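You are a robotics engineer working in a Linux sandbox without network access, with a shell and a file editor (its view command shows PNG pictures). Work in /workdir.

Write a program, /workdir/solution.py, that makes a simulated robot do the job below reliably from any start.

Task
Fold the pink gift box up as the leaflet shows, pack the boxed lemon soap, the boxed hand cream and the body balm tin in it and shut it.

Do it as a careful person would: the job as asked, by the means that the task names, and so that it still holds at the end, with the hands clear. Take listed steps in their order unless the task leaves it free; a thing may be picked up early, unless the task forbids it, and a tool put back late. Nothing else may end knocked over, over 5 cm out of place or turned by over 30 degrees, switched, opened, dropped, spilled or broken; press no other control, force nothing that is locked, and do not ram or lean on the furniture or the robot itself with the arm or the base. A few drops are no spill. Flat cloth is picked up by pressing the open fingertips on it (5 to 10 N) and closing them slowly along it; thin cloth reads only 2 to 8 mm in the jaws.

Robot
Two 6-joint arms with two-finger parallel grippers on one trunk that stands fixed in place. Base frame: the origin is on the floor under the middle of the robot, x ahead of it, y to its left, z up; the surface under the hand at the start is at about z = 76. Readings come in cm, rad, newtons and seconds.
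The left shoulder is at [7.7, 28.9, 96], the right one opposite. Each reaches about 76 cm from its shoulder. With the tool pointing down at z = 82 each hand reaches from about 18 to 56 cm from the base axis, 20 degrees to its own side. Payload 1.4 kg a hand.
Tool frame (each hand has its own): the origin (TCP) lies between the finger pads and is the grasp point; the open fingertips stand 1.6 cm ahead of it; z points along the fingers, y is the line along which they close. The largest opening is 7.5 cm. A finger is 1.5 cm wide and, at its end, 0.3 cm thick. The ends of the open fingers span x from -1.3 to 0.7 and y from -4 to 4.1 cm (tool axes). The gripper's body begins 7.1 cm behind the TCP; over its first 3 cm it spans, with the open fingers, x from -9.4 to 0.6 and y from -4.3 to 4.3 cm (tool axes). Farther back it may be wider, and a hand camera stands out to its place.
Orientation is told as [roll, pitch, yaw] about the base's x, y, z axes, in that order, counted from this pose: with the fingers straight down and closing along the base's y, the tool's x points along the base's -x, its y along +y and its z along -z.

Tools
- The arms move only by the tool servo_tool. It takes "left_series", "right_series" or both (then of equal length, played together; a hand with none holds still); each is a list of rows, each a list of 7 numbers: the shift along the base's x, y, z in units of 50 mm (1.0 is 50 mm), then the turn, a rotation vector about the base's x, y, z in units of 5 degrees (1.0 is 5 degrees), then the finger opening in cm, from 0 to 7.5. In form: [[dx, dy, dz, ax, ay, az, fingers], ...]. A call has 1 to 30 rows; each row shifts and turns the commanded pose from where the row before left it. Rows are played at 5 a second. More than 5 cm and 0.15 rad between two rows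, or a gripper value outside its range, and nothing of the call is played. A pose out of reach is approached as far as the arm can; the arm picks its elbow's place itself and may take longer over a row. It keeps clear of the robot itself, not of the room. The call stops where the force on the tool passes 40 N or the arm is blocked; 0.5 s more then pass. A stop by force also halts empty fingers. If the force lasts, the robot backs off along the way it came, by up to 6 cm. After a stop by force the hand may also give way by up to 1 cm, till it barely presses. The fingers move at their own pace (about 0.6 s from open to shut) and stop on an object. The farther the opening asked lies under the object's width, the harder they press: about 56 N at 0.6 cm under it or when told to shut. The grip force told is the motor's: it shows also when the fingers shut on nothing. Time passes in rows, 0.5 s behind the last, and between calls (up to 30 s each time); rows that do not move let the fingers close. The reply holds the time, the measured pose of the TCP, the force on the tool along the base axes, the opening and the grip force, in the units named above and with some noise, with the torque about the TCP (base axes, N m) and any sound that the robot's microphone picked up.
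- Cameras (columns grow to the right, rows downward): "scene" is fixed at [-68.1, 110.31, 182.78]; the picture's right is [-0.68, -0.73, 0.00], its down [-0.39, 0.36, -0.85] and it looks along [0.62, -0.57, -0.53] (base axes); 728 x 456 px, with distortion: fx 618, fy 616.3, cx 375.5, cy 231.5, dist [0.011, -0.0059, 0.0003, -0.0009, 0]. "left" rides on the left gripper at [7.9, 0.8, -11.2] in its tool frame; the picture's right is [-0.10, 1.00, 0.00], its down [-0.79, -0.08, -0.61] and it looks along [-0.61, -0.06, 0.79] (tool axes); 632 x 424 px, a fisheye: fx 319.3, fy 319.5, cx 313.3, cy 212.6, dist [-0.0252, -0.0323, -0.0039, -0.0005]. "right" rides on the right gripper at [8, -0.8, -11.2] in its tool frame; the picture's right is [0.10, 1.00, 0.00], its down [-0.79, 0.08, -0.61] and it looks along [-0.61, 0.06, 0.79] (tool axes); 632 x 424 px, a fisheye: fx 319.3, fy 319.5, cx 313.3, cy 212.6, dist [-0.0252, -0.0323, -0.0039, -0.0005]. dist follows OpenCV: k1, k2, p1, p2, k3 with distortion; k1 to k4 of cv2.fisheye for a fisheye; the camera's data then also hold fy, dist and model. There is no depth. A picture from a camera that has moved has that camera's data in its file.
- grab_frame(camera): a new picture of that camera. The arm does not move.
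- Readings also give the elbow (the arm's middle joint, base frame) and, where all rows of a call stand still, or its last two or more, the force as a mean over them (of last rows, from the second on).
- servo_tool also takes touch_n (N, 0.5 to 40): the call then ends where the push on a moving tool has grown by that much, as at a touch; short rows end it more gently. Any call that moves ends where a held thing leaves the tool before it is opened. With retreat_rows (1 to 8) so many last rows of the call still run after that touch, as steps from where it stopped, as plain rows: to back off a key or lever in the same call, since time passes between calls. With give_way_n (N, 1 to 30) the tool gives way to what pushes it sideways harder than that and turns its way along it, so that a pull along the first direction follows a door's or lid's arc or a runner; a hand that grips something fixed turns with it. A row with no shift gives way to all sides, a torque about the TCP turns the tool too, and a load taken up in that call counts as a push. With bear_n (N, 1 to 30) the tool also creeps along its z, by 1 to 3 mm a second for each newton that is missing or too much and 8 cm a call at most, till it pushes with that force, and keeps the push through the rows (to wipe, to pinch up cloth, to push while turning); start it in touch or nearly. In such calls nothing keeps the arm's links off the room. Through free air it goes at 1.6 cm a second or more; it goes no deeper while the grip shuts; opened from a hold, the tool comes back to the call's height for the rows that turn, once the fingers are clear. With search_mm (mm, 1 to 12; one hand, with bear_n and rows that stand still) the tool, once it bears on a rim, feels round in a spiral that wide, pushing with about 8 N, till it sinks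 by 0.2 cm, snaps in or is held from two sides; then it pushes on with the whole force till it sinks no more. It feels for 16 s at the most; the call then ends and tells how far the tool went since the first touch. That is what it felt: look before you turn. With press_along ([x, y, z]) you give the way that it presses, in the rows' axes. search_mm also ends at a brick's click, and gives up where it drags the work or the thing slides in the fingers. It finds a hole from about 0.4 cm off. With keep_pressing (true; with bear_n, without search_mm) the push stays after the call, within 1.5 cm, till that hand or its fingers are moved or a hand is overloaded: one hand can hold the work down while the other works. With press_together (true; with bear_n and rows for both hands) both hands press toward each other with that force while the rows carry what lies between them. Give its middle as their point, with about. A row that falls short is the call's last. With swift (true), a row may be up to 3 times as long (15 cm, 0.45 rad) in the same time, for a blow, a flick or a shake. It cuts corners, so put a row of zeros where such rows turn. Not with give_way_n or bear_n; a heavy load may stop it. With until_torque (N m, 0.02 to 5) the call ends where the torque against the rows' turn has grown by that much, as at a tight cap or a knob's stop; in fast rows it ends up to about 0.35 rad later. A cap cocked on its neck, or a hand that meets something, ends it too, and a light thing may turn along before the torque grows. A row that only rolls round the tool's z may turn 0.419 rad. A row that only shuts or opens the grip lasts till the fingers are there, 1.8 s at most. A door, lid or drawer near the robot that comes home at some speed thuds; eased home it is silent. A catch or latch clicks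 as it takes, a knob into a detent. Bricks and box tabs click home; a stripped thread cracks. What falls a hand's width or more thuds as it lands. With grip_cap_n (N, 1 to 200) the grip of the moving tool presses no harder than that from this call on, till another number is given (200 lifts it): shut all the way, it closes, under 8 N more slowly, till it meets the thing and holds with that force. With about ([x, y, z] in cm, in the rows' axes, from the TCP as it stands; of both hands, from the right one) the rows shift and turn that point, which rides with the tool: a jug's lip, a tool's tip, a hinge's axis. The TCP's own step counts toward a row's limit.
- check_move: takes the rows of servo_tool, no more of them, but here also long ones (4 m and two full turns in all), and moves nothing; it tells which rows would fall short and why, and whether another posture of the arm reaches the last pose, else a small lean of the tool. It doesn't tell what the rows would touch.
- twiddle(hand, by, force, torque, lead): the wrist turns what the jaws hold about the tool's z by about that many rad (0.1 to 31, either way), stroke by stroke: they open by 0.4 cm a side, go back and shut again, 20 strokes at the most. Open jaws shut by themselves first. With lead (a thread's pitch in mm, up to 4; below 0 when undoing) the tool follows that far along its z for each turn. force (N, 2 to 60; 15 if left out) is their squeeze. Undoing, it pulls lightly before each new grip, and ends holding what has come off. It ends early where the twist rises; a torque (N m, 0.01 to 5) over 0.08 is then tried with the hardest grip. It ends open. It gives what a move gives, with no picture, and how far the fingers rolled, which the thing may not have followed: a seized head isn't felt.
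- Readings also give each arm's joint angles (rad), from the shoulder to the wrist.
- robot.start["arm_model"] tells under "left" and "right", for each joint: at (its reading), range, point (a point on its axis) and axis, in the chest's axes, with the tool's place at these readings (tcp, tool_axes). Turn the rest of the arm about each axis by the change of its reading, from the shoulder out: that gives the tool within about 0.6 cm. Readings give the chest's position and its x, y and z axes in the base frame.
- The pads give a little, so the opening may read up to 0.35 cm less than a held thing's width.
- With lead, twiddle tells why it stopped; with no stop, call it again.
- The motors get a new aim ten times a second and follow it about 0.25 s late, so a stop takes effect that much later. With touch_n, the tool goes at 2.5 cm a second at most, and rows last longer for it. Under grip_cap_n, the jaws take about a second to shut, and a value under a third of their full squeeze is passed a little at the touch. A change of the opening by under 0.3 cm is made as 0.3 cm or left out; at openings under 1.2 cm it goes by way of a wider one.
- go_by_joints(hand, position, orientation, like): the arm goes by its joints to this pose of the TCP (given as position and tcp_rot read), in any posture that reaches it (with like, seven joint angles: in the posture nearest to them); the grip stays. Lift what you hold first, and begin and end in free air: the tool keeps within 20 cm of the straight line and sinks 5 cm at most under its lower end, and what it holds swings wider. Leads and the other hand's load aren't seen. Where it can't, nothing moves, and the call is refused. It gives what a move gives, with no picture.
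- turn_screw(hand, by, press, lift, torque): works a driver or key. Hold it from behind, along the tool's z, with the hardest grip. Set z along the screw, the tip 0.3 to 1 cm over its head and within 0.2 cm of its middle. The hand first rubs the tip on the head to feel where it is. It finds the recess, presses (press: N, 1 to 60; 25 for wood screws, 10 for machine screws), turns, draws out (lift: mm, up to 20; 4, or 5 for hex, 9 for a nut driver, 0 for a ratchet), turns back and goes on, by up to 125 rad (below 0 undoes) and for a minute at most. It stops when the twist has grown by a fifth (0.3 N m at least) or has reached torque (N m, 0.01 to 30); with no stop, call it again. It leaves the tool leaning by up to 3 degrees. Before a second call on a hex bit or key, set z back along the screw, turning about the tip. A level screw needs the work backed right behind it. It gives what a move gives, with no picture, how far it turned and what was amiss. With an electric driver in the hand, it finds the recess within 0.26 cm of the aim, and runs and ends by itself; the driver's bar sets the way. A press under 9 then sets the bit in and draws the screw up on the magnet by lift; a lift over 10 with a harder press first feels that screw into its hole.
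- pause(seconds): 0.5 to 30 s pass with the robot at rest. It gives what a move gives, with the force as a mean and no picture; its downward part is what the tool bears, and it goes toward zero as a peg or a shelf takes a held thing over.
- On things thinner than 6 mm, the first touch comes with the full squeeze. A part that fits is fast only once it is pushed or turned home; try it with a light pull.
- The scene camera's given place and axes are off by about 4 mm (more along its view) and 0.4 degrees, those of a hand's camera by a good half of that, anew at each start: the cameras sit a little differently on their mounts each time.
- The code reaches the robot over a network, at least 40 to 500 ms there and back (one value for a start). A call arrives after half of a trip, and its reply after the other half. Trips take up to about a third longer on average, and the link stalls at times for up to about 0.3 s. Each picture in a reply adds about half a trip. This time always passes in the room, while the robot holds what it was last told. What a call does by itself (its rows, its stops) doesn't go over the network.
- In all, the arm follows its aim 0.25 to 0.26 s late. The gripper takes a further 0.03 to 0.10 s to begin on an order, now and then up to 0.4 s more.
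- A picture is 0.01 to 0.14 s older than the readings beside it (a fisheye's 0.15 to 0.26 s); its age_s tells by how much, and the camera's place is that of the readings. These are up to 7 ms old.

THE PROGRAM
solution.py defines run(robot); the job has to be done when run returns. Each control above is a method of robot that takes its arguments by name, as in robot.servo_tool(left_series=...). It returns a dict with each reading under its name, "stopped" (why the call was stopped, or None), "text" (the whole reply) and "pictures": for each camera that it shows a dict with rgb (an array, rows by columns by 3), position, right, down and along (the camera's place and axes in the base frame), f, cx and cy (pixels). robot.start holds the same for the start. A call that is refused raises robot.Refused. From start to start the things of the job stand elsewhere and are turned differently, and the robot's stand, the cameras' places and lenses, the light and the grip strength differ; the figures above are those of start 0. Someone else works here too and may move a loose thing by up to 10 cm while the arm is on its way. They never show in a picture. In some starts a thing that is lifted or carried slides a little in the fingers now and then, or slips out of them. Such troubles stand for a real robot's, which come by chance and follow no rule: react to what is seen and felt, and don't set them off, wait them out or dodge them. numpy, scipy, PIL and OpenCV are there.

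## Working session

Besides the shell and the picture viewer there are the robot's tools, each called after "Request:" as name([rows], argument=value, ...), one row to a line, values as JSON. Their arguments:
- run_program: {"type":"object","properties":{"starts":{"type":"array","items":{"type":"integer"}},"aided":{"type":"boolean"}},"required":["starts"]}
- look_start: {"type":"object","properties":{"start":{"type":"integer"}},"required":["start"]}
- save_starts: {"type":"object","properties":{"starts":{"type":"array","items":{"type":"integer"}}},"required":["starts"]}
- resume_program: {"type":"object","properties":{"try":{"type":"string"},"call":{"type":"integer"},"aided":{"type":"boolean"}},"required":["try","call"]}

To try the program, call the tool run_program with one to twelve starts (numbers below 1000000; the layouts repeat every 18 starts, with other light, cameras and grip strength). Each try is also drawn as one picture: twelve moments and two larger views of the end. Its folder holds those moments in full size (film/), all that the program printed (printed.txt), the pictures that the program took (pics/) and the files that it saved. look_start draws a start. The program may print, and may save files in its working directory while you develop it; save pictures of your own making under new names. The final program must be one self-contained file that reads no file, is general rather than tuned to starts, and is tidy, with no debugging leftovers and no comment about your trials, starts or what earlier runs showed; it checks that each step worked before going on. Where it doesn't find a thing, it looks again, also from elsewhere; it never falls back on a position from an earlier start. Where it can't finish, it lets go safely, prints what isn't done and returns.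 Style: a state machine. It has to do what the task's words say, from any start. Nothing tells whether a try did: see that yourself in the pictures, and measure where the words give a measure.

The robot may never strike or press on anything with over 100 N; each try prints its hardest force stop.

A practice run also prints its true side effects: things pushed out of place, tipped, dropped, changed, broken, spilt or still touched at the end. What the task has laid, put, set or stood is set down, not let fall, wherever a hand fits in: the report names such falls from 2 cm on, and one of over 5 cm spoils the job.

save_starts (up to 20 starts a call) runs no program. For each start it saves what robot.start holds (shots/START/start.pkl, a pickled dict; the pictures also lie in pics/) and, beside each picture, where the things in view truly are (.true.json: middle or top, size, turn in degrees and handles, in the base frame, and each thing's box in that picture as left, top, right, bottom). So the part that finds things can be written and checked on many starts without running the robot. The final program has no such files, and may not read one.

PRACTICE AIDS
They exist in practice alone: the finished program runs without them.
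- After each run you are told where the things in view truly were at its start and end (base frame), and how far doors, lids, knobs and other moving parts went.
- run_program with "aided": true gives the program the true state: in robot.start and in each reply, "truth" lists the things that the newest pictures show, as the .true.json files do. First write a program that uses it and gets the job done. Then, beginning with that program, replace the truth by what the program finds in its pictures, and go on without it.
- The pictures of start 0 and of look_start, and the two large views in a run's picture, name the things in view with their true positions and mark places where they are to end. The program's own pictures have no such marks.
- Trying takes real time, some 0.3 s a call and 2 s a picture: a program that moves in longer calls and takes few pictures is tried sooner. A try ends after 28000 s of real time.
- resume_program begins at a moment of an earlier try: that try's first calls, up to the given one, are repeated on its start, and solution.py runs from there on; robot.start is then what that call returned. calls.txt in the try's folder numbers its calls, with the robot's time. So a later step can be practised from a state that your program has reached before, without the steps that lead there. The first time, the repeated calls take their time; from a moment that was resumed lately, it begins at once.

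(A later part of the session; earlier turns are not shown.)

```bash
cd /workdir; ls dev; wc -l dev/*.py | tail -50
```

```text
blob.py
blob_.py
e1.py
e10.py
e11.py
e12.py
e13.py
e14.py
e15.py
e16.py
e17.py
e18.py
e19.py
e2.py
e20.py
e21.py
e22.py
e23.py
e24.py
e25.py
e26.py
e27.py
e28.py
e29.py
e3.py
e30.py
e31.py
e4.py
e5.py
e6.py
e7.py
e8.py
e9.py
fing.py
fit0.py
fit1.py
fit2.py
fit3.py
geo.py
kin.py
kq.py
leaf.py
lib0.py
lib1.py
lib2.py
lib3.py
lib4.py
lib5.py
mk.sh
mock.py
plan.py
pr.sh
t1.py
t10.py
t2.py
t3.py
t4.py
t5.py
t6.py
t7.py
t8.py
t9.py
top.py
util.py
    8 dev/e2.py
    8 dev/e20.py
    9 dev/e21.py
   10 dev/e22.py
   10 dev/e23.py
   16 dev/e24.py
   11 dev/e25.py
    6 dev/e26.py
   10 dev/e27.py
   14 dev/e28.py
   11 dev/e29.py
   15 dev/e3.py
    8 dev/e30.py
   10 dev/e31.py
   36 dev/e4.py
   17 dev/e5.py
   13 dev/e6.py
   10 dev/e7.py
   13 dev/e8.py
    9 dev/e9.py
   40 dev/fing.py
   59 dev/fit0.py
   21 dev/fit1.py
   26 dev/fit2.py
   15 dev/fit3.py
   48 dev/geo.py
   36 dev/kin.py
    9 dev/kq.py
   10 dev/leaf.py
   94 dev/lib0.py
  150 dev/lib1.py
  103 dev/lib2.py
   53 dev/lib3.py
   28 dev/lib4.py
   55 dev/lib5.py
   36 dev/mock.py
   38 dev/plan.py
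   10 dev/t1.py
   19 dev/t10.py
    7 dev/t2.py
    8 dev/t3.py
   21 dev/t4.py
   14 dev/t5.py
   11 dev/t6.py
   11 dev/t7.py
    5 dev/t8.py
   15 dev/t9.py
   15 dev/top.py
   23 dev/util.py
 1382 total
```

```bash
cd /workdir/dev; cat lib0.py lib1.py
```

```text
import numpy as np, cv2, pickle, time
from scipy.spatial.transform import Rotation as Rot
from scipy.optimize import least_squares
np.set_printoptions(precision=2,suppress=True,linewidth=200)
R_DOWN=np.diag([-1.,1,-1])
HANDS=('left','right')
SIDE={'left':1.,'right':-1.}
LIM=np.array([[-2.583,3.019],[-1.536,2.059],[0.035,3.054],[-1.536,1.536],[0.035,3.107],[-2.059,2.059]])
rad=np.radians; deg=np.degrees
def unit(v):
    v=np.asarray(v,float); return v/np.linalg.norm(v)
def rv(v):
    return cv2.Rodrigues(np.asarray(v,float))[0]
def logr(R): return Rot.from_matrix(R).as_rotvec()
def rx(a): c,s=np.cos(a),np.sin(a); return np.array([[1,0,0],[0,c,-s],[0,s,c]])
def ry(a): c,s=np.cos(a),np.sin(a); return np.array([[c,0,s],[0,1,0],[-s,0,c]])
def rz(a): c,s=np.cos(a),np.sin(a); return np.array([[c,-s,0],[s,c,0],[0,0,1]])
def wrap(a): return (a+np.pi)%(2*np.pi)-np.pi
L1,L2,A2=26.4,np.hypot(24.5,6.),np.arctan2(6.,24.5)
def fk(h,q,full=False):
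    s=SIDE[h]
    Ra=rz(-s*q[0]); b=np.array([6.,30*s,96.])
    p1=b+Ra@[2.,0,0]; Rb=Ra@ry(q[1]); p2=p1+Rb@[0,0,L1]
    Rc=Rb@ry(q[2]-np.pi/2); p3=p2+Rc@[24.5,0,6.]
    Rd=Rc@ry(q[3]-np.pi/2); p4=p3+Rd@[0,0,-7.4]
    Re=Rd@rx(s*(q[4]-np.pi/2)); Rf=Re@rz(s*q[5])
    p=p4+Rf@[-4.4,0,-16.63]
    if full: return p,Rf@R_DOWN,np.array([b,p1,p2,p3,p4,p4]),np.array([[0,0,-s],Ra[:,1],Ra[:,1],Ra[:,1],s*Rd[:,0],s*Re[:,2]])
    return p,Rf@R_DOWN
def ik(h,p,R):
    """joint angles and the margin (rad) to the nearest limit; negative when out of reach"""
    s=SIDE[h]; W=p-16.63*R[:,2]-4.4*R[:,0]
    az=np.arctan2(W[1]-30*s,W[0]-6.); Ra=rz(az); z=Ra.T@R[:,2]
    t5=np.arcsin(np.clip(z[1],-1,1)); phi=np.arctan2(-z[0],-z[2])
    r=np.hypot(W[0]-6.,W[1]-30*s)-2+7.4*np.sin(phi); hgt=W[2]-96+7.4*np.cos(phi)
    d=np.hypot(r,hgt); c=(d*d-L1*L1-L2*L2)/(2*L1*L2); bend=np.arccos(np.clip(c,-1,1))
    q2=np.arctan2(r,hgt)-np.arctan2(L2*np.sin(bend),L1+L2*np.cos(bend)); q3=bend+A2
    q4=wrap(phi+np.pi-q2-q3)
    M=(Ra@ry(phi)@rx(t5)).T@R@R_DOWN
    q=np.array([-s*az,q2,q3,q4,np.pi/2+s*t5,s*np.arctan2(M[1,0],M[0,0])])
    m=min((q-LIM[:,0]).min(),(LIM[:,1]-q).min(),(L1+L2-d)*0.1)
    return q,m
def read_pose(r,h):
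    return np.array(r[h+'_position'],float), Rot.from_euler('xyz',r[h+'_tcp_rot']).as_matrix()@R_DOWN
def read_q(r,h): return np.array(r[h+'_joint angles'])[[0,1,3,4,5,6]]
def project(cam,P,pos=None,Rc=None):
    if Rc is None: Rc=np.array([cam['right'],cam['down'],cam['along']]).T; pos=np.array(cam['position'])
    X=(np.asarray(P,float)-pos)@Rc; k=cam['dist']
    if cam['model']=='fisheye':
        r=np.maximum(np.hypot(X[...,0],X[...,1]),1e-9); t=np.arctan2(r,X[...,2]); t2=np.minimum(t,1.25)**2
        g=t*(1+t2*(k[0]+t2*(k[1]+t2*(k[2]+t2*k[3]))))/r; x,y=X[...,0]*g,X[...,1]*g
    else:
        a,b=X[...,0]/X[...,2],X[...,1]/X[...,2]; r2=np.minimum(a*a+b*b,2.); g=1+r2*(k[0]+r2*(k[1]+r2*k[4]))
        x=a*g+2*k[2]*a*b+k[3]*(r2+2*a*a); y=b*g+k[2]*(r2+2*b*b)+2*k[3]*a*b
    return np.stack([cam['cx']+cam['f']*x,cam['cy']+cam['fy']*y],-1)
class Bot:
    def __init__(s,robot):
        s.robot=robot; s.r=robot.start; s.log=[]; s.n=0; s.trace=[]
        s.cmd={h:read_pose(s.r,h) for h in HANDS}; s.g={h:round(s.r[h+'_grip_width'],1) for h in HANDS}
    def play(s,paths,**kw):
        """paths: hand -> list of (p,R,g) poses, one a row"""
        n=max(len(v) for v in paths.values()); fine={h:[] for h in paths}; at={h:s.cmd[h] for h in paths}
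        for k in range(n):
            to={h:v[min(k,len(v)-1)] for h,v in paths.items()}; m=max(len(s.line(h,*to[h],4.8,0.145,at[h])) for h in paths)
            for h in paths: fine[h]+=s.line(h,*to[h],4.8,0.145,at[h],m); at[h]=to[h][:2]
        paths=fine; n=max(len(v) for v in paths.values())
        for i in range(0,n,30):
            args={}
            for h,path in paths.items():
                rows=[]
                for k in range(i,min(n,i+30)):
                    p,R,g=path[min(k,len(path)-1)]; p0,R0=s.cmd[h]
                    rows.append([*map(float,(p-p0)/5),*map(float,deg(logr(R@R0.T))/5),float(g)]); s.cmd[h]=(p,R); s.g[h]=g
                args[h+'_series']=rows
            s.r=s.robot.servo_tool(**args,**kw)
            for l in s.r['text'].split('\n'):
                if not l.startswith(('left_','right_','time','chest','left joints','right joints','stops so far','stopped in')): print('TEXT',l)
            for h in paths: s.trace.append((h,ik(h,*s.cmd[h])[0],read_q(s.r,h),ik(h,*read_pose(s.r,h))[0],s.r[h+'_contact_force'],s.r[h+'_moment']))
            if 'out of reach' in s.r['text'] or s.r['stopped']:
                print('STOP',s.r['stopped']); s.n+=1
                if s.n>0: s.save(); raise SystemExit
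                for h in paths: s.cmd[h]=read_pose(s.r,h); getattr(s,'dq',{})[h]=np.zeros(6)
                break
        return s.r
    def line(s,h,p,R=None,g=None,v=3.,w=0.12,start=None,n=1):
        p0,R0=start or s.cmd[h]; p=np.asarray(p,float); R=R0 if R is None else R; g=s.g[h] if g is None else g
        a=logr(R@R0.T); n=max(n,int(np.ceil(max(np.linalg.norm(p-p0)/v,np.linalg.norm(a)/w))))
        return [(p0+(p-p0)*k/n,rv(a*k/n)@R0,g) for k in range(1,n+1)]
    def move(s,h,p,R=None,g=None,v=3.,w=0.12,**kw):
        return s.play({h:s.line(h,p,R,g,v,w)},**kw)
    def snap(s,c,tag=''):
        r=s.robot.grab_frame(camera=c); pic=r['pictures'][c]
        s.log.append(dict(tag=tag,name=c,pic=pic,r={k:v for k,v in s.r.items() if k not in('pictures','text','arm_model')},truth=r.get('truth'),cmd=dict(s.cmd))); return pic
    def save(s): pickle.dump(s.log,open('log.pkl','wb')); pickle.dump(s.trace,open('trace.pkl','wb'))
from scipy.ndimage import map_coordinates
TABLE=76.0; TH=0.27
def mirror(half):
    half=np.array(half,float); return np.vstack([half,half[::-1]*[-1,1]])
HALF=[(3.2,-19.38),(3.3,-19.68),(6.6,-19.68),(6.7,-19.38),(8.63,-19.38),(8.9,-14.45),(9.5,-14.28),(13.1,-14.28),(14.12,-12.2),(14.12,-8.35),(14.29,-8.3),(14.29,8.3),(14.12,8.35),(14.09,12.2),(13.1,14.27),(9.5,14.27),(8.9,14.4),(10.33,15.15),(11.85,16.87),(13,19.2),(13,27.78),(8.7,29.43),(8.7,30.03),(8.24,30.03),(7.03,34.3)]
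OUTLINE=mirror(HALF)
def samples(poly,step=0.5):
    P=[];N=[]
    for i in range(len(poly)):
        a,b=poly[i],poly[(i+1)%len(poly)]; L=np.linalg.norm(b-a)
        if L<1.2: continue
        n=max(1,int((L-0.6)/step)); t=(0.3+(L-0.6)*(np.arange(n)+0.5)/n)/L; d=(b-a)/L
        P+=list(a+t[:,None]*(b-a)); N+=[[d[1],-d[0]]]*n
    return np.c_[P,np.full(len(P),TH)],np.c_[N,np.zeros(len(P))]
OUT_P,OUT_N=samples(OUTLINE)
def chan(rgb):
    f=rgb.astype(np.float32); c=f[...,0]-f[...,1]; s=f.sum(2)+10
    return c,(c/s>0.055)&((f[...,2]-f[...,1])/s>-0.045)&(s>130),s/3
def cam_pose(pic): return np.array(pic['position']),np.array([pic['right'],pic['down'],pic['along']]).T
def fit_flat(pic,pos,Rc,rng=(30,20,12,8,5,3,3)):
    """camera pose in the box frame"""
    c,pink,v=chan(pic['rgb']); H,W=c.shape; pk=pink.astype(np.float32); Pw,Nw=OUT_P,OUT_N
    for r in rng:
        uv=project(pic,Pw,pos,Rc); t=project(pic,Pw+0.05*np.cross([0,0,1],Nw),pos,Rc)-uv; n=np.c_[t[:,1],-t[:,0]]; n/=np.linalg.norm(n,axis=1)[:,None]
        n*=np.sign(((project(pic,Pw+0.05*Nw,pos,Rc)-uv)*n).sum(1))[:,None]
        k=np.arange(-r-4,r+4.01,0.5); S=uv[:,None]+k[None,:,None]*n[:,None]
        g=lambda m:map_coordinates(m,[S[...,1],S[...,0]],order=1,cval=0)
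        C=g(c);K=g(pk);V=g(v); obs=[];idx=[]
        for i in range(len(Pw)):
            if not(4<uv[i,0]<W-4 and 4<uv[i,1]<H-4): continue
            j=np.nonzero((K[i,8:-9]>=0.5)&(K[i,9:-8]<0.5))[0]+8
            j=[a for a in j if K[i,a-8:a].mean()>0.7 and K[i,a+2:a+9].mean()<0.2 and V[i,a+8]>0.75*V[i,a-6]]
            if not j: continue
            a=min(j,key=lambda a:abs(k[a])); hi,lo=C[i,a-7:a-4].mean(),C[i,a+5:a+8].mean()
            if hi-lo<10: continue
            obs.append(uv[i]+(k[a-4]-0.25+0.5*np.clip((C[i,a-4:a+5]-lo)/(hi-lo),0,1).sum())*n[i]); idx.append(i)
        if len(idx)<30: return None
        obs=np.array(obs); nn=n[idx]; Pi=Pw[idx]
        f=lambda x:((project(pic,Pi,pos+x[:3],rv(x[3:])@Rc)-obs)*nn).sum(1)
        s=least_squares(lambda x:np.r_[f(x),x[:3]*0.3,x[3:]*3],np.zeros(6),loss='cauchy',f_scale=max(0.7,r/4))
        pos=pos+s.x[:3]; Rc=rv(s.x[3:])@Rc
    res=f(s.x)
    return pos,Rc,np.median(np.abs(res)),len(res),np.linalg.inv(s.jac.T@s.jac)
def grav(h,q):
    p,R,P,Z=fk(h,q,True)
    com=np.array([(P[1]+P[2])/2,(P[2]+P[3])/2,(P[3]+P[4])/2,P[4]+3*R[:,2],P[4]+8*R[:,2]+R[:,0]]); m=np.array([1.4,1.0,0.45,0.4,0.65])*0.0981
    g=np.zeros(6)
    for i in range(1,6):
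        d=m[i-1:]@(com[i-1:]-P[i]); g[i]=-d[1]*Z[i,0]+d[0]*Z[i,1]
    return g
CAL_MEAN=np.r_[np.zeros(6),rad([0,0.05,0.08,0.5,0.5,0.5]),np.zeros(6)]
CAL_SD=np.r_[rad([2,2,2,3,3,3]),rad([1e-3,0.05,0.1,0.4,0.4,0.3]),0.2,0.2,0.25,rad([.25,.25,.25])]
def finger_edges(w):
    P=[];T=[];N=[]
    for sg in (1,-1):
        for a,b,n,t in [((.667,.27,1.53),(.854,.66,-1.5),(0,1,0),np.linspace(.1,1,10)),((-.544,0,1.53),(-2.78,0,-1.5),(-1,0,0),np.linspace(.08,1,10)),((.667,0,1.53),(.667,.27,1.53),(0,0,1),np.array([.35,.5,.65])),((.667,0,1.53),(-.544,0,1.53),(0,0,1),np.array([.3,.5,.7]))]:
            a=np.array(a);b=np.array(b); m=np.array([1,sg,1]); P+=list((a+t[:,None]*(b-a)+[0,w/2,0])*m); T+=[unit(b-a)*m]*len(t); N+=[np.array(n)*m]*len(t)
    return np.array(P),np.array(T),np.array(N)
MOUNT_SD=np.r_[.22,.2,.25,rad([.22,.22,.22])]
def fit_mount(pics,t0,R0,w=7.5):
    P,T,N=finger_edges(w); x=np.zeros(6); gray=[p['rgb'].astype(np.float32).mean(2) for p in pics]; pic=pics[0]
    for r in (20,14,9,6,4,4):
        t,R=t0+x[:3],rv(x[3:])@R0; uv=project(pic,P,t,R); d=project(pic,P+0.05*T,t,R)-uv; n=np.c_[d[:,1],-d[:,0]]; n/=np.linalg.norm(n,axis=1)[:,None]
        n*=np.sign(((project(pic,P+0.05*N,t,R)-uv)*n).sum(1))[:,None]
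        k=np.arange(-r,r+.01,0.25); S=uv[:,None]+k[None,:,None]*n[:,None]; V=np.mean([map_coordinates(g,[S[...,1],S[...,0]],order=1) for g in gray],0)
        G=np.maximum(V[:,4:]-V[:,:-4],0); kk=k[2:-2]; j=G.argmax(1); wt=G**2*(np.abs(kk[None]-kk[j][:,None])<1.6); obs=uv+((wt*kk).sum(1)/(wt.sum(1)+1e-6))[:,None]*n
        s=least_squares(lambda x:np.r_[((project(pic,P,t0+x[:3],rv(x[3:])@R0)-obs)*n).sum(1)/0.3,x/MOUNT_SD],x,loss='soft_l1',x_scale=MOUNT_SD); x=s.x
    return x,np.linalg.inv(s.jac.T@s.jac),np.median(np.abs(s.fun))*0.3
class Cal:
    def __init__(s,st):
        s.x={h:CAL_MEAN.copy() for h in HANDS}; s.mount={}; s.seen={}
        for h in HANDS:
            p,R=read_pose(st,h); pos,Rc=cam_pose(st['pictures'][h]); U,_,V=np.linalg.svd(R.T@Rc); s.mount[h]=(R.T@(pos-p),U@V)
    def q_of(s,h,pic):
        pos,Rc=cam_pose(pic); U,_,V=np.linalg.svd(Rc); R=U@V@s.mount[h][1].T; return ik(h,pos-R@s.mount[h][0],R)[0]
    def true(s,h,q,x=None,g=None):
        x=s.x[h] if x is None else x; return fk(h,q+x[:6]+x[6:12]*(grav(h,q) if g is None else g))
    def cam(s,h,q,x=None,g=None):
        x=s.x[h] if x is None else x; p,R=s.true(h,q,x,g); return p+R@(s.mount[h][0]+x[12:15]),R@rv(x[15:18])@s.mount[h][1]
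    def to_read(s,h,p,R):
        q,m=ik(h,p,R); x=s.x[h]; q=q-x[:6]-x[6:12]*grav(h,q); return fk(h,q)
    def solve(s,obs,box):
        G=[grav(o[0],o[1]) for o in obs]; Wt=[np.linalg.inv(np.linalg.cholesky(o[4]*1.0+np.diag(np.r_[[0.1]*3,[rad(0.25)]*3]**2))) for o in obs]
        def f(z):
            X={'left':z[:18],'right':z[18:36]}; Rb=rz(z[38]); c=np.r_[z[36:38],TABLE]; r=[((X[h]-CAL_MEAN)/CAL_SD)[:12] for h in HANDS]+[s.seen[h][1]@(X[h][12:]-s.seen[h][0]) for h in HANDS]
            for (h,q,pos,Rc,_),g,w in zip(obs,G,Wt):
                p,R=s.cam(h,q,X[h],g); r.append(w@np.r_[Rb.T@(p-c)-pos,cv2.Rodrigues(Rb.T@R@Rc.T)[0].ravel()])
            return np.concatenate(r)
        z=least_squares(f,np.r_[s.x['left'],s.x['right'],box],x_scale=np.r_[CAL_SD,CAL_SD,1,1,.02],loss='soft_l1',f_scale=2.,max_nfev=15)
        s.x={'left':z.x[:18],'right':z.x[18:36]}; print('cal rms',z.fun[36:].std(),z.x[36:38],deg(z.x[38]))
        for h in HANDS: print(h,deg(s.x[h][:12]),s.x[h][12:15],deg(s.x[h][15:]))
        return z.x[36:]
def tool(yaw,lean=(0,0)):
    """fingers down turned by yaw (deg), then tipped so that they point toward the base's x, y by lean (deg)"""
    return rv(rad([lean[1],-lean[0],0]))@rz(rad(yaw))@R_DOWN
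TIP=np.array([0,0,1.66])
class Dev(Bot):
    def setup(s):
        s.cal=Cal(s.robot.start); b=[t for t in s.robot.start['truth'] if t['name']=='pink gift box'][0]; s.box=np.r_[b['centre'][:2],rad(b['yaw'])]
        obs=[]; c=s.box[:2]
        for h in HANDS:
            o='right' if h=='left' else 'left'; sd=SIDE[h]; pics=[]
            s.fly(o,[28,SIDE[o]*22,96],R_DOWN)
            for x,y,z,yaw,lean in [(33,6,92,0,(8,0)),(33,4,84,-70,(0,-10)),(40,6,86,-20,(30,0)),(31,6,82,30,(-5,-25)),(35,10,88,-100,(10,-35)),(32,8,81,-45,(-10,5)),(26,8,86,-100,(0,-5))]:
                s.fly(h,[x,c[1]-4+sd*(y+2),z],tool(sd*yaw,(lean[0],sd*lean[1]))); pic=s.snap(h,'cal'); pics.append(pic)
                if len(pics)==1:
                    p,R=read_pose(s.r,h); pos,Rc=cam_pose(pic); U,_,V=np.linalg.svd(R.T@Rc); s.cal.mount[h]=(R.T@(pos-p),U@V)
                q=s.cal.q_of(h,pic); p,R=s.cal.cam(h,q); Rb=rz(s.box[2]); F=fit_flat(pic,Rb.T@(p-np.r_[c,TABLE]),Rb.T@R)
                if F and F[2]<0.6: obs.append((h,q,F[0],F[1],F[4]))
                else: print('bad fit',h,F and F[2:4])
            x,C,e=fit_mount(pics,*s.cal.mount[h]); s.cal.seen[h]=(x,np.linalg.inv(np.linalg.cholesky(C))); s.cal.x[h][12:]=x; print('mount',x[:3],deg(x[3:]),e)
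        s.fly(h,[28,sd*22,96],R_DOWN)
        s.box=s.cal.solve(obs,s.box)
    def flight(s,h,p,R,g=None,v=4.,w=0.14):
        """free move: straight where that stays in reach, else by the joints"""
        p=np.asarray(p,float); g=s.g[h] if g is None else g
        end=s.cal.to_read(h,p-R@TIP,R); q1,m=ik(h,*end)
        if m<0.01: print('REACH',h,p,deg(q1),m); raise RuntimeError('reach')
        path=s.line(h,*end,g,v,w); q0,m0=ik(h,*s.cmd[h])
        Q=[ik(h,a,b) for a,b,_ in path]
        if min(m for _,m in Q)>min(0.02,m0-1e-3) and np.abs(np.diff([q0]+[q for q,_ in Q],axis=0)).max()<0.35: return path
        for n in range(len(path),200):
            path=[(*fk(h,q0+(q1-q0)*k/n),g) for k in range(n+1)]
            if all(np.linalg.norm(a[0]-b[0])<=v and np.linalg.norm(logr(a[1]@b[1].T))<=w for a,b in zip(path,path[1:])): return path[1:]
    def fly(s,h,p,R,g=None,**kw): return s.play({h:s.flight(h,p,R,g)},**kw)
    def W(s,p): return np.r_[s.box[:2],TABLE]+rz(s.box[2])@np.asarray(p,float)
    def now(s,h):
        p,R=s.cal.true(h,ik(h,*read_pose(s.r,h))[0]); return p+R@TIP,R
    def nowb(s,h): return rz(s.box[2]).T@(s.now(h)[0]-np.r_[s.box[:2],TABLE])
    def aim(s,h):
        p,R=s.cal.true(h,ik(h,*s.cmd[h])[0]); return p+R@TIP,R
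    def path(s,h,way,v=3.,w=0.12):
        """way: (tip,R,g) true poses"""
        out=[]; a=s.aim(h); g=s.g[h]
        for p,R,g2 in way:
            R=a[1] if R is None else R; g=g if g2 is None else g2
            for pp,RR,_ in s.line(h,p,R,g,v,w,start=a):
                if ik(h,pp-RR@TIP,RR)[1]<0.0: print('REACH',h,pp,ik(h,pp-RR@TIP,RR))
                out.append((*s.cal.to_read(h,pp-RR@TIP,RR),g))
            a=(np.asarray(p,float),R)
        return out
    def go(s,h,p,R=None,g=None,v=3.,w=0.12,**kw): return s.play({h:s.path(h,[(p,R,g)],v,w)},**kw)
    def ang(s,truth=None):
        T=truth or s.r['truth']; b=[t for t in T if t['name']=='pink gift box']
        return ' '.join(f"{''.join(w[0] for w in t['name'][14:].split())}={t['now']:.0f}" for t in T if 'now' in t and abs(t['now'])>=1)+(f" box{b[0]['centre']} {b[0]['yaw']} t{b[0]['tilt']}" if b else '')
    def say(s,h,tag=''): print(tag,h[0],'tip',s.nowb(h),'F',rz(s.box[2]).T@s.r[h+'_contact_force'],'g',s.r[h+'_grip_width'],s.ang())
    def keep(s,name='state'): pickle.dump({k:v for k,v in s.__dict__.items() if k not in('robot','log','r','cal','trace')}|{'calx':s.cal.__dict__},open(name+'.pkl','wb'))
    def restore(s,blob):
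        import base64
        d=pickle.loads(base64.b64decode(blob)); s.cal=Cal.__new__(Cal); s.cal.__dict__.update(d.pop('calx')); s.__dict__.update(d)
```

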